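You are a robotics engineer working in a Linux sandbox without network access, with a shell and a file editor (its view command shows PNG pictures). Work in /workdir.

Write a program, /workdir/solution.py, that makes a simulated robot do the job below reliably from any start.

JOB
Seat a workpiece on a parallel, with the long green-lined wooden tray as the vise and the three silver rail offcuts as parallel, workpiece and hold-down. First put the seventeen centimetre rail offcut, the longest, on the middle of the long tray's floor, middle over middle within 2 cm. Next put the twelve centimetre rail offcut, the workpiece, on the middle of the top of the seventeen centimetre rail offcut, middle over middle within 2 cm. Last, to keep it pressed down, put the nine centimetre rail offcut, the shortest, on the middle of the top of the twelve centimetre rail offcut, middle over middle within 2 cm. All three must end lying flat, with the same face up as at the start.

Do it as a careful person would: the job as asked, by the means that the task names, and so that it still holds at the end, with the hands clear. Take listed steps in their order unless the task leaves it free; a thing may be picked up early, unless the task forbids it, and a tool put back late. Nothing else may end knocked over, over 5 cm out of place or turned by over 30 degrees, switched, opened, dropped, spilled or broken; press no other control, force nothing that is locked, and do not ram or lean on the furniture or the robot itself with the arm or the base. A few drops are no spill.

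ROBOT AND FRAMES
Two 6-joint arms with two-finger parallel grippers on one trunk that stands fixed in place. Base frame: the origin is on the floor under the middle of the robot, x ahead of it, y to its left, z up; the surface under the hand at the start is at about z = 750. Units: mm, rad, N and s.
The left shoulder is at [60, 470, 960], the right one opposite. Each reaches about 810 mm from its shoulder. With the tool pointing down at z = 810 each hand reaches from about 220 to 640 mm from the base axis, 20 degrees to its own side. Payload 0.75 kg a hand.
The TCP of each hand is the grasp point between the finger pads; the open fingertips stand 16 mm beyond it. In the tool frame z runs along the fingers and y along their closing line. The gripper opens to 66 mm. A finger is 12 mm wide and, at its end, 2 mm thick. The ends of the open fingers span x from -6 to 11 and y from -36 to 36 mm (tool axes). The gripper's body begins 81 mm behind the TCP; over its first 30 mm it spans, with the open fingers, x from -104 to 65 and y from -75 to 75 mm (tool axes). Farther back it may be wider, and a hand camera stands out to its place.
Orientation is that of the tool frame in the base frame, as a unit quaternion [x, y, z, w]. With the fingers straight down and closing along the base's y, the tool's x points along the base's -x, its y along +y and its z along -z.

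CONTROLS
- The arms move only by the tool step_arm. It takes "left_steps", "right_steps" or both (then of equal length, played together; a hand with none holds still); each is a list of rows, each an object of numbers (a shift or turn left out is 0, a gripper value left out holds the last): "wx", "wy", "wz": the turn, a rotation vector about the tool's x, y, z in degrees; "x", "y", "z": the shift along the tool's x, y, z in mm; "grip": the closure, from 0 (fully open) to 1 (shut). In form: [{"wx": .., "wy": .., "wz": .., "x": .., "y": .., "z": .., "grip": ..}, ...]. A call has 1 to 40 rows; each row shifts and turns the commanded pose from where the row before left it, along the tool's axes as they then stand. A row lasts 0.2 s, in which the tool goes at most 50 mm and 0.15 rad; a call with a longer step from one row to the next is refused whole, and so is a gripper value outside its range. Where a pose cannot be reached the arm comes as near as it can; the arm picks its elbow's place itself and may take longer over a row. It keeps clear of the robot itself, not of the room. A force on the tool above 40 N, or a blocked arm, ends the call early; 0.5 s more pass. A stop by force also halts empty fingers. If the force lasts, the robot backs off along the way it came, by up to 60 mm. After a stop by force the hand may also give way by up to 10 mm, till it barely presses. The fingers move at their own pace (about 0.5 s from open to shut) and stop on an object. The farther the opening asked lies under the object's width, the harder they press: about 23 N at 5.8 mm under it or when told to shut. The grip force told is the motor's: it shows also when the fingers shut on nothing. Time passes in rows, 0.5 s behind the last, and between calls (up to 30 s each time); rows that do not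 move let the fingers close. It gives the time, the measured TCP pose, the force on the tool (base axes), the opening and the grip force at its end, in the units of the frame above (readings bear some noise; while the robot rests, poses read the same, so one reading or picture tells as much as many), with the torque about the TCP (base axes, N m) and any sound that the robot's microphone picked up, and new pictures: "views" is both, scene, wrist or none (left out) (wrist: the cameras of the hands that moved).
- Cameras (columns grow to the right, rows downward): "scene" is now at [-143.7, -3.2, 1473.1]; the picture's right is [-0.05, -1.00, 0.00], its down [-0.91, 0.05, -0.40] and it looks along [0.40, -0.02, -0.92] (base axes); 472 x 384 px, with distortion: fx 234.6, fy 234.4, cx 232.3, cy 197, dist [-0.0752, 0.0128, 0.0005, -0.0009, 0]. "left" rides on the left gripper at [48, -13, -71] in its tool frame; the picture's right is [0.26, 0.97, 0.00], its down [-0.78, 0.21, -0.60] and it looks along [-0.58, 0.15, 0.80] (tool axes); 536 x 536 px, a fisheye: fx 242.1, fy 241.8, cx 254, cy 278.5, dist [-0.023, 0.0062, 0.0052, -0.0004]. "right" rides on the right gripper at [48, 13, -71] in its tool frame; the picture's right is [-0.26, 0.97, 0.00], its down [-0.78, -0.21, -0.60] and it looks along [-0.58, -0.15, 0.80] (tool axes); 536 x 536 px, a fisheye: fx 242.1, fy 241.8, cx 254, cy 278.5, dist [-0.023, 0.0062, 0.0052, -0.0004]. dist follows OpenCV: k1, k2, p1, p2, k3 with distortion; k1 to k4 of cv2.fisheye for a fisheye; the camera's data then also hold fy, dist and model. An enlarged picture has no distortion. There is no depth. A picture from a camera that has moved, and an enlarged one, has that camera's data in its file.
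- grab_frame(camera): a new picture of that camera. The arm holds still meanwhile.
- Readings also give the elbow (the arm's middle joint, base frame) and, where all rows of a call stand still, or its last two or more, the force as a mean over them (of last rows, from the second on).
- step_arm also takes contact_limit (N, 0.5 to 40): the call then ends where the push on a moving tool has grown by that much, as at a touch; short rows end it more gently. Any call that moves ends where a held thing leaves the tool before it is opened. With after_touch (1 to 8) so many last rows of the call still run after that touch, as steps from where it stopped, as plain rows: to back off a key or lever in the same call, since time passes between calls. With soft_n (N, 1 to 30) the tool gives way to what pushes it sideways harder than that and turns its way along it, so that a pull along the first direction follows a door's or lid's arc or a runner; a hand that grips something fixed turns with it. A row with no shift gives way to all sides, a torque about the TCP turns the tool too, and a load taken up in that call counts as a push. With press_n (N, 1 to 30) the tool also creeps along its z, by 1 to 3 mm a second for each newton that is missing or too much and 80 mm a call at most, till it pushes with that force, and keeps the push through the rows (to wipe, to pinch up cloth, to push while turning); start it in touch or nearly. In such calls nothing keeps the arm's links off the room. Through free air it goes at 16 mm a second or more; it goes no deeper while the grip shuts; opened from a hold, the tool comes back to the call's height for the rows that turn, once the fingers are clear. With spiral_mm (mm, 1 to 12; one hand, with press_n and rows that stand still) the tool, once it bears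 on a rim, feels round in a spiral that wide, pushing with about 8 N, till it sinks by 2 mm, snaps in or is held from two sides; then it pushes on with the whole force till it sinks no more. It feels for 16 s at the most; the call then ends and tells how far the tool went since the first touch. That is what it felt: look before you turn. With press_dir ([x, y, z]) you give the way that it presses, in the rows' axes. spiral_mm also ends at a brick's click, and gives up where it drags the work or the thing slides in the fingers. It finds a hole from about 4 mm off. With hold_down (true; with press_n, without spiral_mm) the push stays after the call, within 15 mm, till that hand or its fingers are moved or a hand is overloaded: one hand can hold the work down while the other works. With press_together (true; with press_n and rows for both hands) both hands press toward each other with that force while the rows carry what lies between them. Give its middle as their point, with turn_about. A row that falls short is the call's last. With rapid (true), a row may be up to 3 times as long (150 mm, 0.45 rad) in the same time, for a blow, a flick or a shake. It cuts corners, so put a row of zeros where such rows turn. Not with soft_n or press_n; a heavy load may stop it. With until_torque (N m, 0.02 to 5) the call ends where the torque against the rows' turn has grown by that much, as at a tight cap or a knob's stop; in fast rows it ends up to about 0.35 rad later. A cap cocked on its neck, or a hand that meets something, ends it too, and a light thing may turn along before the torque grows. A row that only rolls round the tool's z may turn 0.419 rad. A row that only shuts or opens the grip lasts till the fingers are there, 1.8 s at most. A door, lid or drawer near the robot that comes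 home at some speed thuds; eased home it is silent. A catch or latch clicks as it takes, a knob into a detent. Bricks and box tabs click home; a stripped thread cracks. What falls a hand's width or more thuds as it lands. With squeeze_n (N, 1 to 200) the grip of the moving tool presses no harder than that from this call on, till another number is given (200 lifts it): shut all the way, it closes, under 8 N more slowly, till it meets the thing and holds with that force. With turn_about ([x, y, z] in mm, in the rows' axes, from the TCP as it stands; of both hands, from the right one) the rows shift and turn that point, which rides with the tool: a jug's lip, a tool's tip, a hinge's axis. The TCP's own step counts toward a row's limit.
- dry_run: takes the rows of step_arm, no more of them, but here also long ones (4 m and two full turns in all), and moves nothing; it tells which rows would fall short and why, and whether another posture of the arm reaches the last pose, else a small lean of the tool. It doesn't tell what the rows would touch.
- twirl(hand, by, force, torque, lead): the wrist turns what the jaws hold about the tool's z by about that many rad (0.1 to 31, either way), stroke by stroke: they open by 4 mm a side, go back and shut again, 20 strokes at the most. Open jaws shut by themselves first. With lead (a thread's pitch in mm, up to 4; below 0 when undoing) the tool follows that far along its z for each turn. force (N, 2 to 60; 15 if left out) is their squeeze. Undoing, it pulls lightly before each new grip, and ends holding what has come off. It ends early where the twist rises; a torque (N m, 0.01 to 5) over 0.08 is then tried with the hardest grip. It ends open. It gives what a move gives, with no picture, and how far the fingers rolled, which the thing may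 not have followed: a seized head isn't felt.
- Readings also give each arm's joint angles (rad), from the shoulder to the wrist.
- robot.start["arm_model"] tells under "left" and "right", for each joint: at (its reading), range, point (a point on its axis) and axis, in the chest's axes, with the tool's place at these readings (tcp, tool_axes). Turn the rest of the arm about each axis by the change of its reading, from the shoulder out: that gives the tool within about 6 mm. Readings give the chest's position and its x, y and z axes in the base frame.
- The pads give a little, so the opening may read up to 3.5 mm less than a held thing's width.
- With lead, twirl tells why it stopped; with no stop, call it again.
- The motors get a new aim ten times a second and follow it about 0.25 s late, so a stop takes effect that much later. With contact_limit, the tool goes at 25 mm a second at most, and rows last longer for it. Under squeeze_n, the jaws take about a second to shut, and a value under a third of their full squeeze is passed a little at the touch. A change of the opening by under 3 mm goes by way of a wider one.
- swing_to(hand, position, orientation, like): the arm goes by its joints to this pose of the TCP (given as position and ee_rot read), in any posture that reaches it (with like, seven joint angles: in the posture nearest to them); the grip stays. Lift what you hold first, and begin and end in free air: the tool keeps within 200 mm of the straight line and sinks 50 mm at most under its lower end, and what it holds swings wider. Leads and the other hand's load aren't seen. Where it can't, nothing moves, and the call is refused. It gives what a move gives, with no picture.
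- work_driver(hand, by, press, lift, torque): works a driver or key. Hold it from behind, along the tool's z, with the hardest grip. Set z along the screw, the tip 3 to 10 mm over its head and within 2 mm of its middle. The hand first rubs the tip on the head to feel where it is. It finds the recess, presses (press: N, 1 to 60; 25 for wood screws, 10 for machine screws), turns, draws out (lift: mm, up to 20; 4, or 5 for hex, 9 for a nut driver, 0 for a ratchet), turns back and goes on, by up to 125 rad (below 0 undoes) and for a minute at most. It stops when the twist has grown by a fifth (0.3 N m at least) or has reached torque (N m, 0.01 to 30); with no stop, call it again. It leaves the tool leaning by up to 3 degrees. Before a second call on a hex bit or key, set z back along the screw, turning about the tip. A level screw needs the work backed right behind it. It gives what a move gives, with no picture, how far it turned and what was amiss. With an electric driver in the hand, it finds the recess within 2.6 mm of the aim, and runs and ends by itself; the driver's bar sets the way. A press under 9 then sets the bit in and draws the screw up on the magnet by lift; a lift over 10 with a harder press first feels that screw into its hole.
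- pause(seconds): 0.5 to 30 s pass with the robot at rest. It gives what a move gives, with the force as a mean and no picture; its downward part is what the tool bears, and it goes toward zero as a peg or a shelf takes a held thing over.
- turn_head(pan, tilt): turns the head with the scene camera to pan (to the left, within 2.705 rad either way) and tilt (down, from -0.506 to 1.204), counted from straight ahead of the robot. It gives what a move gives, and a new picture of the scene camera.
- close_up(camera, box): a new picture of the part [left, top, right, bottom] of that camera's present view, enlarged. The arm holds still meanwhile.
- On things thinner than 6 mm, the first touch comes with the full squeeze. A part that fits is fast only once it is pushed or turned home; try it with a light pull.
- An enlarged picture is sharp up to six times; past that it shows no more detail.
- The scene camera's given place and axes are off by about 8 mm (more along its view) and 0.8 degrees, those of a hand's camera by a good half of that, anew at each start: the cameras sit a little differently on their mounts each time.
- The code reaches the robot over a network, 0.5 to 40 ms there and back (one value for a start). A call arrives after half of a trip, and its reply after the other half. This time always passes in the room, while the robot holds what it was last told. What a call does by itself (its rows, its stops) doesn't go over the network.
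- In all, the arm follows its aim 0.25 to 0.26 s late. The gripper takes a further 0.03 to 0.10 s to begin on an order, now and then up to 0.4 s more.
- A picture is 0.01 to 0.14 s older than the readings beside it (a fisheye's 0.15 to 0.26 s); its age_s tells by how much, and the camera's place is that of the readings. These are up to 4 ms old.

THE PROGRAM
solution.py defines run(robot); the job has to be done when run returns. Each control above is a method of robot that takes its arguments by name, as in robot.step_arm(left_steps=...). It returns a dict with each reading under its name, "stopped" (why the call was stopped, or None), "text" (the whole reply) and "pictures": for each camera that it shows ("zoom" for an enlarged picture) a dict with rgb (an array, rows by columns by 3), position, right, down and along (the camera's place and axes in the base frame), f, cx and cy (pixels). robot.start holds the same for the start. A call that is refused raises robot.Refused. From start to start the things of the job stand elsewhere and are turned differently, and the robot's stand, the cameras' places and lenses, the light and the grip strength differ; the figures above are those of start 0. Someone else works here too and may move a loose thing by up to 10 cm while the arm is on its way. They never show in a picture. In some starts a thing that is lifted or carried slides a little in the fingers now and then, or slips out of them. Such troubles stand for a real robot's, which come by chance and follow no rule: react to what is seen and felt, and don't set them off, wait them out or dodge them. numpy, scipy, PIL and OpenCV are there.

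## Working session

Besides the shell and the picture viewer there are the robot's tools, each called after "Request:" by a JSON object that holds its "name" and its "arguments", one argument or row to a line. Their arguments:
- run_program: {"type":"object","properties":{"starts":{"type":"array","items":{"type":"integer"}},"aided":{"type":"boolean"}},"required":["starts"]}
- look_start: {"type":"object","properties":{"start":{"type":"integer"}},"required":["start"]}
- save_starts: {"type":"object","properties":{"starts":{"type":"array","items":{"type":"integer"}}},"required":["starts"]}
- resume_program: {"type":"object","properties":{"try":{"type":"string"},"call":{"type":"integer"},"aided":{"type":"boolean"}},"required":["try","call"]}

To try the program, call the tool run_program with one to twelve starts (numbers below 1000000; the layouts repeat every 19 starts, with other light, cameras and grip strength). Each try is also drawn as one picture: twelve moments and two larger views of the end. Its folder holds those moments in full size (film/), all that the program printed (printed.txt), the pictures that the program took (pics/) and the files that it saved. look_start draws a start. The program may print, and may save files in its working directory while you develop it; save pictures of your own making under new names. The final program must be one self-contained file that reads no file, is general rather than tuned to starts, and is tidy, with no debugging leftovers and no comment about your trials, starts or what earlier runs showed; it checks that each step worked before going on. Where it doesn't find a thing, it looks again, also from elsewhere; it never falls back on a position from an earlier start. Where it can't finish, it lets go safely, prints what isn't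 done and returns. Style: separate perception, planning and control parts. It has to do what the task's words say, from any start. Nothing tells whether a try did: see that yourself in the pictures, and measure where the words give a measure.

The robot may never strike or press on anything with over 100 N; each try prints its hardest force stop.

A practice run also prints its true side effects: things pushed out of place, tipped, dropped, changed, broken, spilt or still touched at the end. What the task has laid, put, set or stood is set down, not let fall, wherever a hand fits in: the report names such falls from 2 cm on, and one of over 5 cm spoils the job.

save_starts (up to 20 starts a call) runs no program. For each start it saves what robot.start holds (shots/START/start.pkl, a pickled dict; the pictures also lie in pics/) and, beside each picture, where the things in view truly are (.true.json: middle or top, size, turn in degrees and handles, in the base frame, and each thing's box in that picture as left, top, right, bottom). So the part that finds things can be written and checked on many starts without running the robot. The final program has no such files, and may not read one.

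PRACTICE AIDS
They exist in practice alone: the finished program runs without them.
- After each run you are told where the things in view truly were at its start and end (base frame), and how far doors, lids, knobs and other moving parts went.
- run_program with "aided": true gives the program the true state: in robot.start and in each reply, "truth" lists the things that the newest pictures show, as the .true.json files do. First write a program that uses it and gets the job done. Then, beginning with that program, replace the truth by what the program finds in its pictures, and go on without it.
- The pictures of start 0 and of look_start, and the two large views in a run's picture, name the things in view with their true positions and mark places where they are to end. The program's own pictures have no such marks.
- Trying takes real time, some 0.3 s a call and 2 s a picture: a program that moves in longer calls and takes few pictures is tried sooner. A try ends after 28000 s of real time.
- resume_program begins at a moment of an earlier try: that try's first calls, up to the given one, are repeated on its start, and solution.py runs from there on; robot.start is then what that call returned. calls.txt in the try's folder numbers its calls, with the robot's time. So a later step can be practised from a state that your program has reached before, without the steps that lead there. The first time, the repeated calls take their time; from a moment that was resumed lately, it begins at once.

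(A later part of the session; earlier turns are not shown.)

Request:
{"name": "run_program", "arguments": {
  "starts": [62,63,64,65,66,67,68,69,70,71,72,73],
  "aided": true
}}

```text
start 62: the program ran to its end; ended at 272 s after 169 calls; force stops 0; side effects: none; picture: runs/043_start62/film.png
truly, at the start (base frame, mm): seventeen centimetre rail offcut middle [257.0, -127.0, 763.0], turned 0.0 degrees; capture tray top [380.0, -8.0, 755.0], turned -176.0 degrees; twelve centimetre rail offcut middle [317.0, -301.0, 763.0], turned -90.0 degrees; nine centimetre rail offcut middle [307.0, 242.0, 763.0], turned -90.0 degrees; clock rocker middle [569.0, -320.0, 813.0], turned to -6.0 degrees (shut -6.0, open 6.0); clock start button middle [521.0, -298.0, 771.0], slid to -0.0 (shut 0.0, open 3.0); clock minutes button middle [521.0, -259.0, 771.0], slid to -0.0 (shut 0.0, open 3.0); clock reset button middle [521.0, -337.0, 771.0], slid to -0.0 (shut 0.0, open 3.0); clock power switch middle [521.0, -385.0, 772.0], slid to 14.0 (shut 0.0, open 14.0); chess clock middle [563.0, -320.0, 779.0], turned -90.0 degrees; capture tray middle [380.0, -8.0, 758.0], turned -176.0 degrees; eraser middle [515.0, -185.0, 756.0], turned -15.0 degrees; battery lid middle [610.0, -320.0, 778.0], turned to -0.0 degrees (shut 0.0, open 88.0); battery lid catch middle [616.0, -358.0, 781.0], slid to 0.0 (shut 0.0, open 9.0); sponge middle [550.0, 215.0, 766.0]; score card middle [560.0, -90.0, 750.0], turned -86.0 degrees
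truly, at the end (base frame, mm): seventeen centimetre rail offcut middle [381.0, -5.0, 768.0], turned 4.0 degrees; capture tray top [380.0, -8.0, 755.0], turned -176.0 degrees; twelve centimetre rail offcut middle [386.0, 1.0, 793.0], turned 6.0 degrees; nine centimetre rail offcut middle [388.0, -1.0, 818.0], turned 6.0 degrees; weighing tray middle [430.0, 370.0, 758.0], turned -90.0 degrees; clock rocker middle [569.0, -320.0, 813.0], turned to -6.0 degrees (shut -6.0, open 6.0); kitchen scale tare button middle [564.0, 315.0, 769.0], slid to -0.0 (shut 0.0, open 2.0); chess clock middle [563.0, -320.0, 779.0], turned -90.0 degrees; sponge middle [550.0, 215.0, 766.0]; battery lid middle [610.0, -320.0, 778.0], turned to -0.0 degrees (shut 0.0, open 88.0); eraser middle [515.0, -185.0, 756.0], turned -15.0 degrees; black king middle [608.0, -613.0, 834.0], turned -96.0 degrees; kitchen scale middle [650.0, 370.0, 759.0], turned -90.0 degrees
truly, parts that move: clock rocker turns from -6 (shut) to 6 (open) degrees: -6 at the start, -6 to -6 on the way, -6 at the end; clock start button slides from 0 (shut) to 3 (open) mm: -0 at the start, -0 to -0 on the way, -0 at the end; clock minutes button slides from 0 (shut) to 3 (open) mm: -0 at the start, -0 to -0 on the way, -0 at the end; clock reset button slides from 0 (shut) to 3 (open) mm: -0 at the start, -0 to -0 on the way, -0 at the end; clock power switch slides from 0 (shut) to 14 (open) mm: 14 at the start, 14 to 14 on the way, 14 at the end; battery lid turns from 0 (shut) to 88 (open) degrees: -0 at the start, -0 to -0 on the way, -0 at the end; battery lid catch slides from 0 (shut) to 9 (open) mm: 0 at the start, 0 to 0 on the way, 0 at the end; kitchen scale tare button slides from 0 (shut) to 2 (open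) mm: -0 at the start, -0 to -0 on the way, -0 at the end
Setback: the rail is not seen under the hand.
Setback: the left arm was stopped (stopped in row 5 (left hand): the held thing left the tool; the commanded pose is now the measured one).
The three rails are stacked in the middle of the tray.
Not confirmed: that a rail which fell has the same face up; its faces look alike.
170r0 120r5 90l5 90l5 90l10 calls 169 pics 44 t 272 real 334

start 63: the program ran to its end; ended at 190 s after 127 calls; force stops 0; side effects: none; picture: runs/043_start63/film.png
truly, at the start (base frame, mm): seventeen centimetre rail offcut middle [283.0, -133.0, 763.0], turned 0.0 degrees; capture tray top [386.0, -120.0, 755.0], turned 5.0 degrees; twelve centimetre rail offcut middle [370.0, -307.0, 763.0], turned -90.0 degrees; nine centimetre rail offcut middle [378.0, 134.0, 763.0], turned -90.0 degrees; clock rocker middle [569.0, -320.0, 813.0], turned to -6.0 degrees (shut -6.0, open 6.0); clock start button middle [521.0, -298.0, 771.0], slid to -0.0 (shut 0.0, open 3.0); clock minutes button middle [521.0, -259.0, 771.0], slid to -0.0 (shut 0.0, open 3.0); clock reset button middle [521.0, -337.0, 771.0], slid to -0.0 (shut 0.0, open 3.0); capture tray middle [386.0, -120.0, 758.0], turned 5.0 degrees; clock power switch middle [521.0, -385.0, 772.0], slid to 14.0 (shut 0.0, open 14.0); chess clock middle [563.0, -320.0, 779.0], turned -90.0 degrees; eraser middle [515.0, -185.0, 756.0], turned -15.0 degrees; battery lid middle [610.0, -320.0, 778.0], turned to -0.0 degrees (shut 0.0, open 88.0); sponge middle [550.0, 215.0, 766.0]; battery lid catch middle [616.0, -358.0, 781.0], slid to 0.0 (shut 0.0, open 9.0); score card middle [560.0, -90.0, 750.0],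 turned -86.0 degrees
truly, at the end (base frame, mm): seventeen centimetre rail offcut middle [386.0, -118.0, 768.0], turned 6.0 degrees; capture tray top [386.0, -120.0, 755.0], turned 5.0 degrees; twelve centimetre rail offcut middle [386.0, -116.0, 793.0], turned 6.0 degrees; nine centimetre rail offcut middle [386.0, -115.0, 818.0], turned -174.0 degrees; weighing tray middle [430.0, 370.0, 758.0], turned -90.0 degrees; clock rocker middle [569.0, -320.0, 813.0], turned to -6.0 degrees (shut -6.0, open 6.0); clock start button middle [521.0, -298.0, 771.0], slid to -0.0 (shut 0.0, open 3.0); clock minutes button middle [521.0, -259.0, 771.0], slid to -0.0 (shut 0.0, open 3.0); kitchen scale tare button middle [564.0, 315.0, 769.0], slid to -0.0 (shut 0.0, open 2.0); chess clock middle [563.0, -320.0, 779.0], turned -90.0 degrees; capture tray middle [386.0, -120.0, 758.0], turned 5.0 degrees; sponge middle [550.0, 215.0, 766.0]; battery lid middle [610.0, -320.0, 778.0], turned to -0.0 degrees (shut 0.0, open 88.0); eraser middle [515.0, -185.0, 756.0], turned -15.0 degrees; black king middle [608.0, -613.0, 834.0], turned -96.0 degrees; kitchen scale middle [650.0, 370.0, 759.0], turned -90.0 degrees
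truly, parts that move: clock rocker turns from -6 (shut) to 6 (open) degrees: -6 at the start, -6 to -6 on the way, -6 at the end; clock start button slides from 0 (shut) to 3 (open) mm: -0 at the start, -0 to -0 on the way, -0 at the end; clock minutes button slides from 0 (shut) to 3 (open) mm: -0 at the start, -0 to -0 on the way, -0 at the end; clock reset button slides from 0 (shut) to 3 (open) mm: -0 at the start, -0 to -0 on the way, -0 at the end; clock power switch slides from 0 (shut) to 14 (open) mm: 14 at the start, 14 to 14 on the way, 14 at the end; battery lid turns from 0 (shut) to 88 (open) degrees: -0 at the start, -0 to -0 on the way, -0 at the end; battery lid catch slides from 0 (shut) to 9 (open) mm: 0 at the start, 0 to 0 on the way, 0 at the end; kitchen scale tare button slides from 0 (shut) to 2 (open) mm: -0 at the start, -0 to -0 on the way, -0 at the end
The three rails are stacked in the middle of the tray.
170r0 120r0 90l30 calls 127 pics 32 t 190 real 233

start 64: the program ran to its end; ended at 226 s after 146 calls; force stops 0; side effects: none; picture: runs/043_start64/film.png
truly, at the start (base frame, mm): seventeen centimetre rail offcut middle [325.0, -51.0, 763.0], turned 0.0 degrees; capture tray top [422.0, 9.0, 755.0], turned 178.0 degrees; twelve centimetre rail offcut middle [473.0, -235.0, 763.0], turned -90.0 degrees; nine centimetre rail offcut middle [333.0, 233.0, 763.0], turned -90.0 degrees; capture tray middle [422.0, 9.0, 758.0], turned 178.0 degrees; clock start button middle [571.0, -198.0, 771.0], slid to -0.0 (shut 0.0, open 3.0); clock minutes button middle [571.0, -159.0, 771.0], slid to -0.0 (shut 0.0, open 3.0); clock reset button middle [571.0, -237.0, 771.0], slid to -0.0 (shut 0.0, open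 3.0); clock rocker middle [619.0, -220.0, 813.0], turned to -6.0 degrees (shut -6.0, open 6.0); eraser middle [565.0, -85.0, 756.0], turned -15.0 degrees; chess clock middle [613.0, -220.0, 779.0], turned -90.0 degrees; score card middle [610.0, 10.0, 750.0], turned -86.0 degrees; sponge middle [600.0, 315.0, 766.0]; pencil middle [685.0, 10.0, 754.0], turned -96.0 degrees; rubber stamp middle [720.0, 140.0, 789.0], turned -80.0 degrees
truly, at the end (base frame, mm): seventeen centimetre rail offcut middle [424.0, 8.0, 768.0], turned -2.0 degrees; capture tray top [422.0, 9.0, 755.0], turned 178.0 degrees; twelve centimetre rail offcut middle [425.0, 6.0, 793.0], turned -1.0 degrees; nine centimetre rail offcut middle [424.0, 5.0, 818.0], turned -2.0 degrees; weighing tray middle [480.0, 470.0, 758.0], turned -90.0 degrees; sponge middle [600.0, 315.0, 766.0]; clock reset button middle [571.0, -237.0, 771.0], slid to -0.0 (shut 0.0, open 3.0); kitchen scale tare button middle [614.0, 415.0, 769.0], slid to -0.0 (shut 0.0, open 2.0); clock rocker middle [619.0, -220.0, 813.0], turned to -6.0 degrees (shut -6.0, open 6.0); black king middle [658.0, -513.0, 834.0], turned -96.0 degrees; chess clock middle [613.0, -220.0, 779.0], turned -90.0 degrees
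truly, parts that move: clock start button slides from 0 (shut) to 3 (open) mm: -0 at the start, -0 to -0 on the way, -0 at the end; clock minutes button slides from 0 (shut) to 3 (open) mm: -0 at the start, -0 to -0 on the way, -0 at the end; clock reset button slides from 0 (shut) to 3 (open) mm: -0 at the start, -0 to -0 on the way, -0 at the end; clock rocker turns from -6 (shut) to 6 (open) degrees: -6 at the start, -6 to -6 on the way, -6 at the end; clock power switch slides from 0 (shut) to 14 (open) mm: 14 at the start, 14 to 14 on the way, 14 at the end; kitchen scale tare button slides from 0 (shut) to 2 (open) mm: -0 at the start, -0 to -0 on the way, -0 at the end; battery lid turns from 0 (shut) to 88 (open) degrees: -0 at the start, -0 to -0 on the way, -0 at the end; ink pad lid turns from 0 (shut) to 130 (open) degrees: -0 at the start, -0 to -0 on the way, -0 at the end
Setback: the rail is not seen under the hand.
The three rails are stacked in the middle of the tray.
170l10 170l10 120r15 90l15 calls 146 pics 39 t 226 real 284

start 65: the program ran to its end; ended at 186 s after 130 calls; force stops 0; side effects: none; picture: runs/043_start65/film.png
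truly, at the start (base frame, mm): seventeen centimetre rail offcut middle [234.0, -20.0, 763.0], turned 0.0 degrees; capture tray top [353.0, -62.0, 755.0], turned -174.0 degrees; twelve centimetre rail offcut middle [293.0, -224.0, 763.0], turned -90.0 degrees; nine centimetre rail offcut middle [277.0, 216.0, 763.0], turned -90.0 degrees; clock minutes button middle [521.0, -209.0, 771.0], slid to -0.0 (shut 0.0, open 3.0); capture tray middle [353.0, -62.0, 758.0], turned -174.0 degrees; clock start button middle [521.0, -248.0, 771.0], slid to -0.0 (shut 0.0, open 3.0); eraser middle [515.0, -135.0, 756.0], turned -15.0 degrees; clock rocker middle [569.0, -270.0, 813.0], turned to -6.0 degrees (shut -6.0, open 6.0); clock reset button middle [521.0, -287.0, 771.0], slid to -0.0 (shut 0.0, open 3.0); chess clock middle [563.0, -270.0, 779.0], turned -90.0 degrees; clock power switch middle [521.0, -335.0, 772.0], slid to 14.0 (shut 0.0, open 14.0); sponge middle [550.0, 265.0, 766.0]; battery lid middle [610.0, -270.0, 778.0], turned to -0.0 degrees (shut 0.0, open 88.0); score card middle [560.0, -40.0, 750.0], turned -86.0 degrees; weighing tray middle [430.0, 420.0, 758.0], turned -90.0 degrees
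truly, at the end (base frame, mm): seventeen centimetre rail offcut middle [355.0, -60.0, 768.0], turned 6.0 degrees; capture tray top [353.0, -62.0, 755.0], turned -174.0 degrees; twelve centimetre rail offcut middle [356.0, -60.0, 793.0], turned 7.0 degrees; nine centimetre rail offcut middle [353.0, -58.0, 818.0], turned 6.0 degrees; weighing tray middle [430.0, 420.0, 758.0], turned -90.0 degrees; clock rocker middle [569.0, -270.0, 813.0], turned to -6.0 degrees (shut -6.0, open 6.0); kitchen scale tare button middle [564.0, 365.0, 769.0], slid to -0.0 (shut 0.0, open 2.0); sponge middle [550.0, 265.0, 766.0]; chess clock middle [563.0, -270.0, 779.0], turned -90.0 degrees; black king middle [608.0, -563.0, 834.0], turned -96.0 degrees; battery lid middle [610.0, -270.0, 778.0], turned to -0.0 degrees (shut 0.0, open 88.0); kitchen scale middle [650.0, 420.0, 759.0], turned -90.0 degrees; black pawn middle [663.0, -512.0, 813.0], turned -90.0 degrees; eraser middle [515.0, -135.0, 756.0], turned -15.0 degrees; capture tray middle [353.0, -62.0, 758.0], turned -174.0 degrees
truly, parts that move: clock minutes button slides from 0 (shut) to 3 (open) mm: -0 at the start, -0 to -0 on the way, -0 at the end; clock start button slides from 0 (shut) to 3 (open) mm: -0 at the start, -0 to -0 on the way, -0 at the end; clock rocker turns from -6 (shut) to 6 (open) degrees: -6 at the start, -6 to -6 on the way, -6 at the end; clock reset button slides from 0 (shut) to 3 (open) mm: -0 at the start, -0 to -0 on the way, -0 at the end; clock power switch slides from 0 (shut) to 14 (open) mm: 14 at the start, 14 to 14 on the way, 14 at the end; battery lid turns from 0 (shut) to 88 (open) degrees: -0 at the start, -0 to -0 on the way, -0 at the end; battery lid catch slides from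 0 (shut) to 9 (open) mm: 0 at the start, 0 to 0 on the way, 0 at the end; kitchen scale tare button slides from 0 (shut) to 2 (open) mm: -0 at the start, -0 to -0 on the way, -0 at the end
The three rails are stacked in the middle of the tray.
170r-0L5 120r0 90l15 calls 130 pics 31 t 186 real 233

start 66: the program ran to its end; ended at 244 s after 158 calls; force stops 0; side effects: none; picture: runs/043_start66/film.png
truly, at the start (base frame, mm): seventeen centimetre rail offcut middle [229.0, -77.0, 763.0], turned 0.0 degrees; capture tray top [444.0, -42.0, 755.0], turned -1.0 degrees; twelve centimetre rail offcut middle [426.0, -291.0, 763.0], turned -90.0 degrees; nine centimetre rail offcut middle [321.0, 144.0, 763.0], turned -90.0 degrees; capture tray middle [444.0, -42.0, 758.0], turned -1.0 degrees; eraser middle [515.0, -235.0, 756.0], turned -15.0 degrees; clock minutes button middle [521.0, -309.0, 771.0], slid to -0.0 (shut 0.0, open 3.0); sponge middle [550.0, 165.0, 766.0]; clock start button middle [521.0, -348.0, 771.0], slid to -0.0 (shut 0.0, open 3.0); clock rocker middle [569.0, -370.0, 813.0], turned to -6.0 degrees (shut -6.0, open 6.0); score card middle [560.0, -140.0, 750.0], turned -86.0 degrees; weighing tray middle [430.0, 320.0, 758.0], turned -90.0 degrees; chess clock middle [563.0, -370.0, 779.0], turned -90.0 degrees; kitchen scale tare button middle [564.0, 265.0, 769.0], slid to -0.0 (shut 0.0, open 2.0); battery lid middle [610.0, -370.0, 778.0], turned to -0.0 degrees (shut 0.0, open 88.0); pencil middle [635.0, -140.0, 754.0], turned -96.0 degrees
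truly, at the end (base frame, mm): seventeen centimetre rail offcut middle [444.0, -42.0, 768.0], turned -1.0 degrees; capture tray top [444.0, -42.0, 755.0], turned -1.0 degrees; twelve centimetre rail offcut middle [444.0, -43.0, 793.0], turned -1.0 degrees; nine centimetre rail offcut middle [445.0, -43.0, 818.0], turned -1.0 degrees; weighing tray middle [430.0, 320.0, 758.0], turned -90.0 degrees; clock reset button middle [521.0, -387.0, 771.0], slid to -0.0 (shut 0.0, open 3.0); clock rocker middle [569.0, -370.0, 813.0], turned to -6.0 degrees (shut -6.0, open 6.0); chess clock middle [563.0, -370.0, 779.0], turned -90.0 degrees; eraser middle [515.0, -235.0, 756.0], turned -15.0 degrees; kitchen scale tare button middle [564.0, 265.0, 769.0], slid to -0.0 (shut 0.0, open 2.0); battery lid middle [610.0, -370.0, 778.0], turned to -0.0 degrees (shut 0.0, open 88.0); sponge middle [550.0, 165.0, 766.0]; kitchen scale middle [650.0, 320.0, 759.0], turned -90.0 degrees
truly, parts that move: clock minutes button slides from 0 (shut) to 3 (open) mm: -0 at the start, -0 to -0 on the way, -0 at the end; clock start button slides from 0 (shut) to 3 (open) mm: -0 at the start, -0 to -0 on the way, -0 at the end; clock rocker turns from -6 (shut) to 6 (open) degrees: -6 at the start, -6 to -6 on the way, -6 at the end; kitchen scale tare button slides from 0 (shut) to 2 (open) mm: -0 at the start, -0 to -0 on the way, -0 at the end; battery lid turns from 0 (shut) to 88 (open) degrees: -0 at the start, -0 to -0 on the way, -0 at the end; battery lid catch slides from 0 (shut) to 9 (open) mm: 0 at the start, 0 to 0 on the way, 0 at the end; clock reset button slides from 0 (shut) to 3 (open) mm: -0 at the start, -0 to -0 on the way, -0 at the end; clock power switch slides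 from 0 (shut) to 14 (open) mm: 14 at the start, 14 to 14 on the way, 14 at the end
Setback: the left arm was stopped (stopped in row 5 (left hand): the held thing left the tool; the commanded pose is now the measured one).
The three rails are stacked in the middle of the tray.
Not confirmed: that a rail which fell has the same face up; its faces look alike.
170r5L5 120r5 90l30 90l30 calls 158 pics 37 t 244 real 308

start 67: the program ran to its end; ended at 308 s after 198 calls; force stops 0; side effects: none; picture: runs/043_start67/film.png
truly, at the start (base frame, mm): seventeen centimetre rail offcut middle [300.0, 1.0, 763.0], turned 0.0 degrees; capture tray top [469.0, 74.0, 755.0], turned -3.0 degrees; twelve centimetre rail offcut middle [433.0, -310.0, 763.0], turned -90.0 degrees; nine centimetre rail offcut middle [297.0, 158.0, 763.0], turned -90.0 degrees; clock start button middle [571.0, -198.0, 771.0], slid to -0.0 (shut 0.0, open 3.0); clock minutes button middle [571.0, -159.0, 771.0], slid to -0.0 (shut 0.0, open 3.0); capture tray middle [469.0, 74.0, 758.0], turned -3.0 degrees; clock reset button middle [571.0, -237.0, 771.0], slid to -0.0 (shut 0.0, open 3.0); clock rocker middle [619.0, -220.0, 813.0], turned to -6.0 degrees (shut -6.0, open 6.0); eraser middle [565.0, -85.0, 756.0], turned -15.0 degrees; chess clock middle [613.0, -220.0, 779.0], turned -90.0 degrees; score card middle [610.0, 10.0, 750.0], turned -86.0 degrees; sponge middle [600.0, 315.0, 766.0]; pencil middle [685.0, 10.0, 754.0], turned -96.0 degrees; rubber stamp middle [720.0, 140.0, 789.0], turned -80.0 degrees
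truly, at the end (base frame, mm): seventeen centimetre rail offcut middle [472.0, 70.0, 768.0], turned -3.0 degrees; capture tray top [469.0, 74.0, 755.0], turned -3.0 degrees; twelve centimetre rail offcut middle [472.0, 69.0, 793.0], turned -3.0 degrees; nine centimetre rail offcut middle [474.0, 68.0, 818.0], turned -3.0 degrees; weighing tray middle [480.0, 470.0, 758.0], turned -90.0 degrees; kitchen scale tare button middle [614.0, 415.0, 769.0], slid to -0.0 (shut 0.0, open 2.0); sponge middle [600.0, 315.0, 766.0]; clock start button middle [571.0, -198.0, 771.0], slid to -0.0 (shut 0.0, open 3.0); clock rocker middle [619.0, -220.0, 813.0], turned to -6.0 degrees (shut -6.0, open 6.0); black king middle [658.0, -513.0, 834.0], turned -96.0 degrees; chess clock middle [613.0, -220.0, 779.0], turned -90.0 degrees; clock minutes button middle [571.0, -159.0, 771.0], slid to -0.0 (shut 0.0, open 3.0)
truly, parts that move: clock start button slides from 0 (shut) to 3 (open) mm: -0 at the start, -0 to -0 on the way, -0 at the end; clock minutes button slides from 0 (shut) to 3 (open) mm: -0 at the start, -0 to -0 on the way, -0 at the end; clock reset button slides from 0 (shut) to 3 (open) mm: -0 at the start, -0 to -0 on the way, -0 at the end; clock rocker turns from -6 (shut) to 6 (open) degrees: -6 at the start, -6 to -6 on the way, -6 at the end; clock power switch slides from 0 (shut) to 14 (open) mm: 14 at the start, 14 to 14 on the way, 14 at the end; kitchen scale tare button slides from 0 (shut) to 2 (open) mm: -0 at the start, -0 to -0 on the way, -0 at the end; ink pad lid turns from 0 (shut) to 130 (open) degrees: -0 at the start, -0 to -0 on the way, -0 at the end; battery lid turns from 0 (shut) to 88 (open) degrees: -0 at the start, -0 to -0 on the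 way, -0 at the end
Setback: the left arm was stopped (stopped in row 5 (left hand): the held thing left the tool; the commanded pose is now the measured one).
The three rails are stacked in the middle of the tray.
Not confirmed: that a rail which fell has the same face up; its faces look alike.
170l5 120r0relay 120l10 90l10 90l10 calls 198 pics 50 t 308 real 371

start 68: the program ran to its end; ended at 269 s after 173 calls; force stops 0; side effects: none; picture: runs/043_start68/film.png
truly, at the start (base frame, mm): seventeen centimetre rail offcut middle [232.0, 87.0, 763.0], turned 0.0 degrees; capture tray top [368.0, -45.0, 755.0], turned -163.0 degrees; twelve centimetre rail offcut middle [383.0, -283.0, 763.0], turned -90.0 degrees; nine centimetre rail offcut middle [292.0, 246.0, 763.0], turned -90.0 degrees; capture tray middle [368.0, -45.0, 758.0], turned -163.0 degrees; sponge middle [550.0, 265.0, 766.0]; clock minutes button middle [521.0, -209.0, 771.0], slid to -0.0 (shut 0.0, open 3.0); eraser middle [515.0, -135.0, 756.0], turned -15.0 degrees; clock rocker middle [569.0, -270.0, 813.0], turned to -6.0 degrees (shut -6.0, open 6.0); score card middle [560.0, -40.0, 750.0], turned -86.0 degrees; weighing tray middle [430.0, 420.0, 758.0], turned -90.0 degrees; chess clock middle [563.0, -270.0, 779.0], turned -90.0 degrees; kitchen scale tare button middle [564.0, 365.0, 769.0], slid to -0.0 (shut 0.0, open 2.0); rubber stamp middle [670.0, 90.0, 789.0], turned -80.0 degrees; battery lid middle [610.0, -270.0, 778.0], turned to -0.0 degrees (shut 0.0, open 88.0); pencil middle [635.0, -40.0, 754.0], turned -96.0 degrees
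truly, at the end (base frame, mm): seventeen centimetre rail offcut middle [369.0, -46.0, 768.0], turned 17.0 degrees; capture tray top [368.0, -45.0, 755.0], turned -163.0 degrees; twelve centimetre rail offcut middle [371.0, -44.0, 793.0], turned 17.0 degrees; nine centimetre rail offcut middle [370.0, -44.0, 818.0], turned 18.0 degrees; weighing tray middle [430.0, 420.0, 758.0], turned -90.0 degrees; clock reset button middle [521.0, -287.0, 771.0], slid to -0.0 (shut 0.0, open 3.0); clock rocker middle [569.0, -270.0, 813.0], turned to -6.0 degrees (shut -6.0, open 6.0); kitchen scale tare button middle [564.0, 365.0, 769.0], slid to -0.0 (shut 0.0, open 2.0); clock start button middle [521.0, -248.0, 771.0], slid to -0.0 (shut 0.0, open 3.0); sponge middle [550.0, 265.0, 766.0]; clock minutes button middle [521.0, -209.0, 771.0], slid to -0.0 (shut 0.0, open 3.0); chess clock middle [563.0, -270.0, 779.0], turned -90.0 degrees; black king middle [608.0, -563.0, 834.0], turned -96.0 degrees; battery lid middle [610.0, -270.0, 778.0], turned to -0.0 degrees (shut 0.0, open 88.0); eraser middle [515.0, -135.0, 756.0], turned -15.0 degrees; kitchen scale middle [650.0, 420.0, 759.0], turned -90.0 degrees
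truly, parts that move: clock minutes button slides from 0 (shut) to 3 (open) mm: -0 at the start, -0 to -0 on the way, -0 at the end; clock rocker turns from -6 (shut) to 6 (open) degrees: -6 at the start, -6 to -6 on the way, -6 at the end; kitchen scale tare button slides from 0 (shut) to 2 (open) mm: -0 at the start, -0 to -0 on the way, -0 at the end; battery lid turns from 0 (shut) to 88 (open) degrees: -0 at the start, -0 to -0 on the way, -0 at the end; clock reset button slides from 0 (shut) to 3 (open) mm: -0 at the start, -0 to -0 on the way, -0 at the end; clock start button slides from 0 (shut) to 3 (open) mm: -0 at the start, -0 to -0 on the way, -0 at the end; battery lid catch slides from 0 (shut) to 9 (open) mm: 0 at the start, 0 to 0 on the way, 0 at the end; clock power switch slides from 0 (shut) to 14 (open) mm: 14 at the start, 14 to 14 on the way, 14 at the end
Setback: the rail is not seen under the hand.
Setback: the right arm was stopped (stopped in row 24 (right hand): the held thing left the tool; the commanded pose is now the measured one).
The three rails are stacked in the middle of the tray.
Not confirmed: that a rail which fell has the same face up; its faces look alike.
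170l11L-5 120r0 120r0 120r0 90l10 calls 173 pics 46 t 269 real 346

start 69: the program ran to its end; ended at 373 s after 248 calls; force stops 1, the hardest at 40 N; side effects: none; picture: runs/043_start69/film.png
truly, at the start (base frame, mm): seventeen centimetre rail offcut middle [290.0, -101.0, 763.0], turned 0.0 degrees; capture tray top [434.0, -44.0, 755.0], turned -175.0 degrees; twelve centimetre rail offcut middle [314.0, -300.0, 763.0], turned -90.0 degrees; nine centimetre rail offcut middle [427.0, 140.0, 763.0], turned -90.0 degrees; capture tray middle [434.0, -44.0, 758.0], turned -175.0 degrees; score card middle [610.0, -40.0, 750.0], turned -86.0 degrees; eraser middle [565.0, -135.0, 756.0], turned -15.0 degrees; sponge middle [600.0, 265.0, 766.0]; clock start button middle [571.0, -248.0, 771.0], slid to -0.0 (shut 0.0, open 3.0); clock rocker middle [619.0, -270.0, 813.0], turned to -6.0 degrees (shut -6.0, open 6.0); clock reset button middle [571.0, -287.0, 771.0], slid to -0.0 (shut 0.0, open 3.0); clock minutes button middle [571.0, -209.0, 771.0], slid to -0.0 (shut 0.0, open 3.0); clock power switch middle [571.0, -335.0, 772.0], slid to 14.0 (shut 0.0, open 14.0); pencil middle [685.0, -40.0, 754.0], turned -96.0 degrees; rubber stamp middle [720.0, 90.0, 789.0], turned -80.0 degrees; chess clock middle [613.0, -270.0, 779.0], turned -90.0 degrees
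truly, at the end (base frame, mm): seventeen centimetre rail offcut middle [436.0, -42.0, 768.0], turned 4.0 degrees; capture tray top [434.0, -44.0, 755.0], turned -175.0 degrees; twelve centimetre rail offcut middle [436.0, -41.0, 793.0], turned 4.0 degrees; nine centimetre rail offcut middle [438.0, -40.0, 818.0], turned -176.0 degrees; weighing tray middle [480.0, 420.0, 758.0], turned -90.0 degrees; clock rocker middle [619.0, -270.0, 813.0], turned to -6.0 degrees (shut -6.0, open 6.0); kitchen scale tare button middle [614.0, 365.0, 769.0], slid to -0.0 (shut 0.0, open 2.0); sponge middle [600.0, 265.0, 766.0]; chess clock middle [613.0, -270.0, 779.0], turned -90.0 degrees; black king middle [658.0, -563.0, 834.0], turned -96.0 degrees
truly, parts that move: clock start button slides from 0 (shut) to 3 (open) mm: -0 at the start, -0 to -0 on the way, -0 at the end; clock rocker turns from -6 (shut) to 6 (open) degrees: -6 at the start, -6 to -6 on the way, -6 at the end; clock reset button slides from 0 (shut) to 3 (open) mm: -0 at the start, -0 to -0 on the way, -0 at the end; clock minutes button slides from 0 (shut) to 3 (open) mm: -0 at the start, -0 to -0 on the way, -0 at the end; clock power switch slides from 0 (shut) to 14 (open) mm: 14 at the start, 14 to 14 on the way, 14 at the end; battery lid turns from 0 (shut) to 88 (open) degrees: -0 at the start, -0 to -0 on the way, -0 at the end; kitchen scale tare button slides from 0 (shut) to 2 (open) mm: -0 at the start, -0 to -0 on the way, -0 at the end; battery lid catch slides from 0 (shut) to 9 (open) mm: 0 at the start, 0 to 0 on the way, 0 at the end
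Setback: the rail is not seen under the hand.
Setback: the tray is not where it was.
Setback: the tray is not where it was.
Setback: the fingers are not around the rail's middle.
The three rails are stacked in the middle of the tray.
170r0 120r5 120r0 90l0relay 90r5 90r5 calls 248 pics 73 t 373 real 441

start 70: the program ran to its end; ended at 211 s after 138 calls; force stops 0; side effects: none; picture: runs/043_start70/film.png
truly, at the start (base frame, mm): seventeen centimetre rail offcut middle [336.0, -73.0, 763.0], turned 0.0 degrees; capture tray top [435.0, 20.0, 755.0], turned -176.0 degrees; twelve centimetre rail offcut middle [307.0, -211.0, 763.0], turned -90.0 degrees; nine centimetre rail offcut middle [412.0, 352.0, 763.0], turned -90.0 degrees; clock minutes button middle [571.0, -159.0, 771.0], slid to -0.0 (shut 0.0, open 3.0); clock start button middle [571.0, -198.0, 771.0], slid to -0.0 (shut 0.0, open 3.0); capture tray middle [435.0, 20.0, 758.0], turned -176.0 degrees; eraser middle [565.0, -85.0, 756.0], turned -15.0 degrees; clock reset button middle [571.0, -237.0, 771.0], slid to -0.0 (shut 0.0, open 3.0); clock rocker middle [619.0, -220.0, 813.0], turned to -6.0 degrees (shut -6.0, open 6.0); clock power switch middle [571.0, -285.0, 772.0], slid to 14.0 (shut 0.0, open 14.0); chess clock middle [613.0, -220.0, 779.0], turned -90.0 degrees; sponge middle [600.0, 315.0, 766.0]; battery lid middle [660.0, -220.0, 778.0], turned to -0.0 degrees (shut 0.0, open 88.0); score card middle [610.0, 10.0, 750.0], turned -86.0 degrees; weighing tray middle [480.0, 470.0, 758.0], turned -90.0 degrees
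truly, at the end (base frame, mm): seventeen centimetre rail offcut middle [433.0, 20.0, 768.0], turned 5.0 degrees; capture tray top [435.0, 20.0, 755.0], turned -176.0 degrees; twelve centimetre rail offcut middle [435.0, 17.0, 793.0], turned -175.0 degrees; nine centimetre rail offcut middle [435.0, 17.0, 818.0], turned -175.0 degrees; weighing tray middle [480.0, 470.0, 758.0], turned -90.0 degrees; sponge middle [600.0, 315.0, 766.0]; kitchen scale tare button middle [614.0, 415.0, 769.0], slid to -0.0 (shut 0.0, open 2.0); clock start button middle [571.0, -198.0, 771.0], slid to -0.0 (shut 0.0, open 3.0); clock rocker middle [619.0, -220.0, 813.0], turned to -6.0 degrees (shut -6.0, open 6.0); black king middle [658.0, -513.0, 834.0], turned -96.0 degrees; chess clock middle [613.0, -220.0, 779.0], turned -90.0 degrees; clock minutes button middle [571.0, -159.0, 771.0], slid to -0.0 (shut 0.0, open 3.0)
truly, parts that move: clock minutes button slides from 0 (shut) to 3 (open) mm: -0 at the start, -0 to -0 on the way, -0 at the end; clock start button slides from 0 (shut) to 3 (open) mm: -0 at the start, -0 to -0 on the way, -0 at the end; clock reset button slides from 0 (shut) to 3 (open) mm: -0 at the start, -0 to -0 on the way, -0 at the end; clock rocker turns from -6 (shut) to 6 (open) degrees: -6 at the start, -6 to -6 on the way, -6 at the end; clock power switch slides from 0 (shut) to 14 (open) mm: 14 at the start, 14 to 14 on the way, 14 at the end; battery lid turns from 0 (shut) to 88 (open) degrees: -0 at the start, -0 to -0 on the way, -0 at the end; kitchen scale tare button slides from 0 (shut) to 2 (open) mm: -0 at the start, -0 to -0 on the way, -0 at the end; ink pad lid turns from 0 (shut) to 130 (open) degrees: -0 at the start, -0 to -0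 on the way, -0 at the end
The three rails are stacked in the middle of the tray.
170l15 120r15 90l10 calls 138 pics 35 t 211 real 268

start 71: the program ran to its end; ended at 230 s after 146 calls; force stops 0; side effects: none; picture: runs/043_start71/film.png
truly, at the start (base frame, mm): seventeen centimetre rail offcut middle [254.0, -118.0, 763.0], turned 0.0 degrees; capture tray top [400.0, 37.0, 755.0], turned 176.0 degrees; twelve centimetre rail offcut middle [412.0, -351.0, 763.0], turned -90.0 degrees; nine centimetre rail offcut middle [308.0, 205.0, 763.0], turned -90.0 degrees; clock rocker middle [569.0, -320.0, 813.0], turned to -6.0 degrees (shut -6.0, open 6.0); clock start button middle [521.0, -298.0, 771.0], slid to -0.0 (shut 0.0, open 3.0); clock reset button middle [521.0, -337.0, 771.0], slid to -0.0 (shut 0.0, open 3.0); clock minutes button middle [521.0, -259.0, 771.0], slid to -0.0 (shut 0.0, open 3.0); clock power switch middle [521.0, -385.0, 772.0], slid to 14.0 (shut 0.0, open 14.0); chess clock middle [563.0, -320.0, 779.0], turned -90.0 degrees; eraser middle [515.0, -185.0, 756.0], turned -15.0 degrees; battery lid middle [610.0, -320.0, 778.0], turned to -0.0 degrees (shut 0.0, open 88.0); battery lid catch middle [616.0, -358.0, 781.0], slid to 0.0 (shut 0.0, open 9.0); capture tray middle [400.0, 37.0, 758.0], turned 176.0 degrees; score card middle [560.0, -90.0, 750.0], turned -86.0 degrees; pencil middle [635.0, -90.0, 754.0], turned -96.0 degrees
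truly, at the end (base frame, mm): seventeen centimetre rail offcut middle [400.0, 37.0, 768.0], turned 176.0 degrees; capture tray top [400.0, 37.0, 755.0], turned 176.0 degrees; twelve centimetre rail offcut middle [399.0, 39.0, 793.0], turned 177.0 degrees; nine centimetre rail offcut middle [398.0, 38.0, 818.0], turned 177.0 degrees; weighing tray middle [430.0, 370.0, 758.0], turned -90.0 degrees; clock start button middle [521.0, -298.0, 771.0], slid to -0.0 (shut 0.0, open 3.0); clock rocker middle [569.0, -320.0, 813.0], turned to -6.0 degrees (shut -6.0, open 6.0); clock minutes button middle [521.0, -259.0, 771.0], slid to -0.0 (shut 0.0, open 3.0); chess clock middle [563.0, -320.0, 779.0], turned -90.0 degrees; kitchen scale tare button middle [564.0, 315.0, 769.0], slid to -0.0 (shut 0.0, open 2.0); sponge middle [550.0, 215.0, 766.0]; battery lid middle [610.0, -320.0, 778.0], turned to -0.0 degrees (shut 0.0, open 88.0); eraser middle [515.0, -185.0, 756.0], turned -15.0 degrees; black king middle [608.0, -613.0, 834.0], turned -96.0 degrees; kitchen scale middle [650.0, 370.0, 759.0], turned -90.0 degrees
truly, parts that move: clock rocker turns from -6 (shut) to 6 (open) degrees: -6 at the start, -6 to -6 on the way, -6 at the end; clock start button slides from 0 (shut) to 3 (open) mm: -0 at the start, -0 to -0 on the way, -0 at the end; clock reset button slides from 0 (shut) to 3 (open) mm: -0 at the start, -0 to -0 on the way, -0 at the end; clock minutes button slides from 0 (shut) to 3 (open) mm: -0 at the start, -0 to -0 on the way, -0 at the end; clock power switch slides from 0 (shut) to 14 (open) mm: 14 at the start, 14 to 14 on the way, 14 at the end; battery lid turns from 0 (shut) to 88 (open) degrees: -0 at the start, -0 to -0 on the way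, -0 at the end; battery lid catch slides from 0 (shut) to 9 (open) mm: 0 at the start, 0 to 0 on the way, 0 at the end; kitchen scale tare button slides from 0 (shut) to 2 (open) mm: -0 at the start, -0 to -0 on the way, -0 at the end
Setback: the rail lies elsewhere now.
The three rails are stacked in the middle of the tray.
170l15relay 170r15 120r15 90l0 calls 146 pics 38 t 230 real 289

start 72: the program ran to its end; ended at 196 s after 131 calls; force stops 0; side effects: none; picture: runs/043_start72/film.png
truly, at the start (base frame, mm): seventeen centimetre rail offcut middle [274.0, 26.0, 763.0], turned 0.0 degrees; capture tray top [379.0, 26.0, 755.0], turned -7.0 degrees; twelve centimetre rail offcut middle [274.0, -198.0, 763.0], turned -90.0 degrees; nine centimetre rail offcut middle [284.0, 243.0, 763.0], turned -90.0 degrees; capture tray middle [379.0, 26.0, 758.0], turned -7.0 degrees; clock minutes button middle [521.0, -159.0, 771.0], slid to -0.0 (shut 0.0, open 3.0); sponge middle [550.0, 315.0, 766.0]; clock start button middle [521.0, -198.0, 771.0], slid to -0.0 (shut 0.0, open 3.0); eraser middle [515.0, -85.0, 756.0], turned -15.0 degrees; score card middle [560.0, 10.0, 750.0], turned -86.0 degrees; clock reset button middle [521.0, -237.0, 771.0], slid to -0.0 (shut 0.0, open 3.0); clock rocker middle [569.0, -220.0, 813.0], turned to -6.0 degrees (shut -6.0, open 6.0); clock power switch middle [521.0, -285.0, 772.0], slid to 14.0 (shut 0.0, open 14.0); chess clock middle [563.0, -220.0, 779.0], turned -90.0 degrees; rubber stamp middle [670.0, 140.0, 789.0], turned -80.0 degrees; pencil middle [635.0, 10.0, 754.0], turned -96.0 degrees
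truly, at the end (base frame, mm): seventeen centimetre rail offcut middle [379.0, 25.0, 768.0], turned -6.0 degrees; capture tray top [379.0, 26.0, 755.0], turned -7.0 degrees; twelve centimetre rail offcut middle [381.0, 26.0, 793.0], turned -6.0 degrees; nine centimetre rail offcut middle [380.0, 25.0, 818.0], turned 174.0 degrees; weighing tray middle [430.0, 470.0, 758.0], turned -90.0 degrees; kitchen scale tare button middle [564.0, 415.0, 769.0], slid to -0.0 (shut 0.0, open 2.0); sponge middle [550.0, 315.0, 766.0]; clock rocker middle [569.0, -220.0, 813.0], turned to -6.0 degrees (shut -6.0, open 6.0); black king middle [608.0, -513.0, 834.0], turned -96.0 degrees; chess clock middle [563.0, -220.0, 779.0], turned -90.0 degrees; black pawn middle [663.0, -462.0, 813.0], turned -90.0 degrees; kitchen scale middle [650.0, 470.0, 759.0], turned -90.0 degrees
truly, parts that move: clock minutes button slides from 0 (shut) to 3 (open) mm: -0 at the start, -0 to -0 on the way, -0 at the end; clock start button slides from 0 (shut) to 3 (open) mm: -0 at the start, -0 to -0 on the way, -0 at the end; clock reset button slides from 0 (shut) to 3 (open) mm: -0 at the start, -0 to -0 on the way, -0 at the end; clock rocker turns from -6 (shut) to 6 (open) degrees: -6 at the start, -6 to -6 on the way, -6 at the end; clock power switch slides from 0 (shut) to 14 (open) mm: 14 at the start, 14 to 14 on the way, 14 at the end; battery lid turns from 0 (shut) to 88 (open) degrees: -0 at the start, -0 to -0 on the way, -0 at the end; battery lid catch slides from 0 (shut) to 9 (open) mm: 0 at the start, 0 to 0 on the way, 0 at the end; kitchen scale tare button slides from 0 (shut) to 2 (open) mm: -0 at the start, -0 to -0 on the way, -0 at the end
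The three rails are stacked in the middle of the tray.
170l0 120r10 90l5 calls 131 pics 31 t 196 real 245

start 73: the program ran to its end; ended at 229 s after 173 calls; force stops 0; side effects: none; picture: runs/043_start73/film.png
truly, at the start (base frame, mm): seventeen centimetre rail offcut middle [206.0, -70.0, 763.0], turned 0.0 degrees; capture tray top [330.0, -50.0, 755.0], turned 0.0 degrees; twelve centimetre rail offcut middle [283.0, -377.0, 763.0], turned -90.0 degrees; nine centimetre rail offcut middle [382.0, 171.0, 763.0], turned -90.0 degrees; capture tray middle [330.0, -50.0, 758.0], turned 0.0 degrees; clock rocker middle [519.0, -320.0, 813.0], turned to -6.0 degrees (shut -6.0, open 6.0); clock power switch middle [471.0, -385.0, 772.0], slid to 14.0 (shut 0.0, open 14.0); clock reset button middle [471.0, -337.0, 771.0], slid to -0.0 (shut 0.0, open 3.0); clock start button middle [471.0, -298.0, 771.0], slid to -0.0 (shut 0.0, open 3.0); chess clock middle [513.0, -320.0, 779.0], turned -90.0 degrees; battery lid catch middle [566.0, -358.0, 781.0], slid to 0.0 (shut 0.0, open 9.0); clock minutes button middle [471.0, -259.0, 771.0], slid to -0.0 (shut 0.0, open 3.0); score card middle [510.0, -90.0, 750.0], turned -86.0 degrees; battery lid middle [560.0, -320.0, 778.0], turned to -0.0 degrees (shut 0.0, open 88.0); sponge middle [500.0, 215.0, 766.0]; eraser middle [465.0, -185.0, 756.0], turned -15.0 degrees
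truly, at the end (base frame, mm): seventeen centimetre rail offcut middle [332.0, -50.0, 768.0], turned 0.0 degrees; capture tray top [330.0, -50.0, 755.0], turned 0.0 degrees; twelve centimetre rail offcut middle [332.0, -49.0, 793.0], turned 180.0 degrees; nine centimetre rail offcut middle [330.0, -51.0, 818.0], turned 179.0 degrees; weighing tray middle [380.0, 370.0, 758.0], turned -90.0 degrees; clock rocker middle [519.0, -320.0, 813.0], turned to -6.0 degrees (shut -6.0, open 6.0); clock start button middle [471.0, -298.0, 771.0], slid to -0.0 (shut 0.0, open 3.0); clock minutes button middle [471.0, -259.0, 771.0], slid to -0.0 (shut 0.0, open 3.0); kitchen scale tare button middle [514.0, 315.0, 769.0], slid to -0.0 (shut 0.0, open 2.0); chess clock middle [513.0, -320.0, 779.0], turned -90.0 degrees; battery lid middle [560.0, -320.0, 778.0], turned to -0.0 degrees (shut 0.0, open 88.0); sponge middle [500.0, 215.0, 766.0]; eraser middle [465.0, -185.0, 756.0], turned -15.0 degrees; black king middle [558.0, -613.0, 834.0], turned -96.0 degrees; kitchen scale middle [600.0, 370.0, 759.0], turned -90.0 degrees; black pawn middle [613.0, -562.0, 813.0], turned -90.0 degrees
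truly, parts that move: clock rocker turns from -6 (shut) to 6 (open) degrees: -6 at the start, -6 to -6 on the way, -6 at the end; clock power switch slides from 0 (shut) to 14 (open) mm: 14 at the start, 14 to 14 on the way, 14 at the end; clock reset button slides from 0 (shut) to 3 (open) mm: -0 at the start, -0 to -0 on the way, -0 at the end; clock start button slides from 0 (shut) to 3 (open) mm: -0 at the start, -0 to -0 on the way, -0 at the end; battery lid catch slides from 0 (shut) to 9 (open) mm: 0 at the start, 0 to 0 on the way, 0 at the end; clock minutes button slides from 0 (shut) to 3 (open) mm: -0 at the start, -0 to -0 on the way, -0 at the end; battery lid turns from 0 (shut) to 88 (open) degrees: -0 at the start, -0 to -0 on the way, -0 at the end; kitchen scale tare button slides from 0 (shut) to 2 (open) mm: -0 at the start, -0 to -0 on the way, -0 at the end
Setback: the rail is not seen under the hand.
The three rails are stacked in the middle of the tray.
170r2L20 170r2L15 120r5 90l10 calls 173 pics 41 t 229 real 297
```

```bash
cd /workdir; grep -n 'STOPPED\|PRINT\|PLAN' runs/043_start69/trace.txt | cut -c1-200; awk '/PLAN 90/{f=1} f' runs/043_start69/trace.txt | grep -v '^   [cd]' | cut -c1-150 | head -60
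```

```text
13:PLAN 170 right pitch 0 lean 0 [285.8 -94.3 762.5] h91.5 p0.0 -> [430.3 -40.1 767.5] h95.8 p0.0
58:PLAN 120 right pitch 5 lean 0 [ 314.5 -302.7  762.5] h-178.7 p0.0 -> [439.6 -35.2 792.5] h95.5 p0.0
64:PRINT Setback: the rail is not seen under the hand.
76:PLAN 120 right pitch 0 lean 0 [ 312.7 -302.8  762.5] h1.4 p0.0 -> [431.5 -39.2 792.5] h95.3 p0.0
114:   STOPPED swing_to stopped (right hand): the force on the tool passed its limit at 40 N ( [299.2, 400.0, 1026.9] [438.7, -35.7, 946.2]
126:PLAN 90 left pitch 0 lean 0 [428.6 139.1 762.5] h-1.4 p0.0 -> [321.9  39.2 762.5] h-86.3 p0.0
190:PRINT Setback: the tray is not where it was.
200:PRINT Setback: the tray is not where it was.
212:PLAN 90 right pitch 5 lean 0 [308.4  53.6 764.9] h96.7 p0.0 -> [432.8 -37.9 817.5] h94.9 p0.0
227:PRINT Setback: the fingers are not around the rail's middle.
239:PLAN 90 right pitch 5 lean 0 [306.9  52.  765.5] h96.6 p0.0 -> [432.6 -38.1 817.5] h95.0 p0.0
279:PRINT The three rails are stacked in the middle of the tray.
PLAN 90 left pitch 0 lean 0 [428.6 139.1 762.5] h-1.4 p0.0 -> [321.9  39.2 762.5] h-86.3 p0.0
  #34 find [90] 90 [429.2 138.4 761. ] h-1.6 p1.4 true [427.0, 140.0, 763.0] -90.0
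  #35 find [90] 90 [429.7 138.1 761.4] h-1.7 p0.9 true [427.0, 140.0, 763.0] -90.0
  #36 find [90] 90 [429.5 138.1 761.2] h-1.5 p1.3 true [427.0, 140.0, 763.0] -90.0
  #37 find [90] 90 [429.7 138.2 760.9] h-1.8 p1.7 true [427.0, 140.0, 763.0] -90.0
  #38 find [90] 90 [429.6 137.9 761.3] h-1.6 p1.7 true [427.0, 140.0, 763.0] -90.0
  #39 find [90] 90 [429.5 138.1 762.3] h-1.6 p0.3 true [427.0, 140.0, 763.0] -90.0
  #40 find [90] 90 [429.7 138.2 761. ] h-1.6 p1.6 true [427.0, 140.0, 763.0] -90.0
  #41 find [90] 90 [429.2 138.3 761.9] h-1.7 p0.6 true [427.0, 140.0, 763.0] -90.0
  #42 trackH 90 [428.7 136.7 807.2] h-2.3 p0.1 d [ 0.  -0.4  0.3] si1.00/0.5 sl1.00/1.0 fr1.00/0.9 ba1.00/1.0 true [426.0, 138.0, 808.0] -91.0
     held [ 1.  -0.4  5.2] h0.4 p0.3
  #43 trackH 90 [318.   45.8 799.7] h-86.4 p-0.1 d [-0.3  0.9 -0.6] si1.00/0.5 sl1.00/1.0 fr1.00/1.0 ba1.00/1.0 true [319.0, 45.0, 801.0] -175.0 TILT1
     held [1.2 0.5 5.8] h0.6 p0.9
  #43 tray [427.9 -43.1 755. ] h93.3 p0.0 tilt [-1.4  0.8] rise 0.8 si0.90/0.35 en0.95/0.62 true [434.0, -44.0, 758.0] -175.0
  #44 tray None si0.00/0.00 en0.00/0.00 true [434.0, -44.0, 758.0] -175.0
PRINT Setback: the tray is not where it was.
  #46 tray [437.  -38.7 777.4] h94.5 p0.0 si0.50/1.00 en1.00/1.00 true [434.0, -44.0, 758.0] -175.0
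  #46 find [90] 90 [319.5  51.2 783. ] h95.0 p0.0 true [314.0, 46.0, 763.0] -175.0
  #47 find [] 
  #48 find [] 
  #49 fingers [ 7.  -5.  -5.7]
  #49 tray None si0.00/0.00 en0.00/0.00 true [434.0, -44.0, 758.0] -175.0
PRINT Setback: the tray is not where it was.
  #51 tray [437.  -38.7 777.3] h94.5 p0.0 si0.50/1.00 en1.00/1.00 true [434.0, -44.0, 758.0] -175.0
  #51 find [90] 90 [319.5  51.1 783.1] h95.0 p0.0 true [314.0, 46.0, 763.0] -175.0
  #52 find [] 
  #53 find [] 
  #54 fingers [ 6.5 -6.4 -3.3]
  #54 tray [431.5 -40.4 755. ] h95.8 p0.0 tilt [-0.9  3.1] rise -4.0 si1.00/0.94 en1.00/0.95 true [434.0, -44.0, 758.0] -175.0
  #55 find [90] 90 [308.4  53.6 764.9] h96.7 p-0.0 true [314.0, 46.0, 763.0] -175.0
PLAN 90 right pitch 5 lean 0 [308.4  53.6 764.9] h96.7 p0.0 -> [432.8 -37.9 817.5] h94.9 p0.0
  #56 find [90] 90 [310.8  53.3 760.4] h97.2 p3.1 true [314.0, 46.0, 763.0] -175.0
  #57 find [90] 90 [313.9  54.5 759.6] h97.0 p3.9 true [314.0, 46.0, 763.0] -175.0
  #58 find [90] 90 [314.5  55.  759.8] h96.8 p3.6 true [314.0, 46.0, 763.0] -175.0
  #59 find [90] 90 [314.1  53.8 761.4] h96.9 p2.0 true [314.0, 46.0, 763.0] -175.0
PRINT Setback: the fingers are not around the rail's middle.
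  #61 find [90] 90 [319.5  51.1 783.1] h95.0 p0.0 true [314.0, 46.0, 763.0] -175.0
  #62 find [] 
  #63 find [] 
  #64 fingers [ 6.5 -6.5 -3.7]
  #64 tray [431.2 -40.6 755. ] h95.9 p0.0 tilt [-1.1  3.4] rise -4.2 si1.00/0.93 en1.00/0.78 true [434.0, -44.0, 758.0] -175.0
  #65 find [90] 90 [306.9  52.  765.5] h96.6 p0.8 true [314.0, 46.0, 763.0] -175.0
PLAN 90 right pitch 5 lean 0 [306.9  52.  765.5] h96.6 p0.0 -> [432.6 -38.1 817.5] h95.0 p0.0
  #66 find [90] 90 [313.1  55.7 760. ] h96.8 p3.1 true [314.0, 46.0, 763.0] -175.0
  #67 find [90] 90 [314.2  54.5 759.5] h96.9 p3.7 true [314.0, 46.0, 763.0] -175.0
  #68 find [90] 90 [314.   53.7 760.5] h97.1 p2.5 true [314.0, 46.0, 763.0] -175.0
  #69 trackH 90 [311.7  53.9 802.9] h96.9 p1.1 d [-0.1  0.3  1.7] si0.86/0.5 sl1.00/1.0 fr1.00/0.5 ba1.00/1.0 true [312.0, 47.0, 804.0] -174.0 TILT1
     held [2.7 0.3 8.8] h0.2 p-3.8
  #70 trackH 90 [437.  -73.2 838.4] h94.8 p-0.7 d [0. 0. 0.] si0.91/0.5 sl0.95/1.0 fr1.00/0.5 ba0.75/1.0 true [434.0, -78.0, 839.0] -176.0 TILT1
     held [2.7 0.3 8.8] h0.2 p-3.8
  #70 tray [437.5 -38.7 755. ] h96.2 p0.0 tilt [-0.9  3.1] rise -4.1 si1.00/0.31 en1.00/0.50 true [434.0, -44.0, 758.0] -175.0
  #71 trackH 90 [439.6 -37.  830.1] h95.0 p-1.5 d [-0.5 -0.   0.9] si0.91/0.5 sl1.00/1.0 fr1.00/0.6 ba1.00/1.0 true [437.0, -42.0, 830.0] -175.0 TILT1
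     held [3.2 0.2 7.8] h0.9 p-5.0
  #71 tray [438.3 -38.8 755. ] h96.0 p0.0 tilt [-1.1  3.1] rise -3.7 si1.00/0.44 en0.00/0.00 true [434.0, -44.0, 758.0] -175.0
  #71 stub 120 missing False d [ 1.1 -0.4 -0.1] si0.65/0.1 sl1.00/0.1 fr0.00/0.0 ba1.00/1.0 len 9
  #72 tray [440.9 -37.2 755. ] h95.6 p0.0 tilt [-0.8  2.5] rise -4.4 si1.00/0.89 en1.00/0.94 true [434.0, -44.0, 758.0] -175.0
  #72 trackS 90 [442.8 -34.8 817.1] h94.9 p0.0 d [-0.1 -0.6 -0.4] si0.95/1.0 sl0.86/1.0 fr0.88/1.0 ba1.00/1.0 true [438.0, -40.0, 818.0] -176.0
PRINT The three rails are stacked in the middle of the tray.
```

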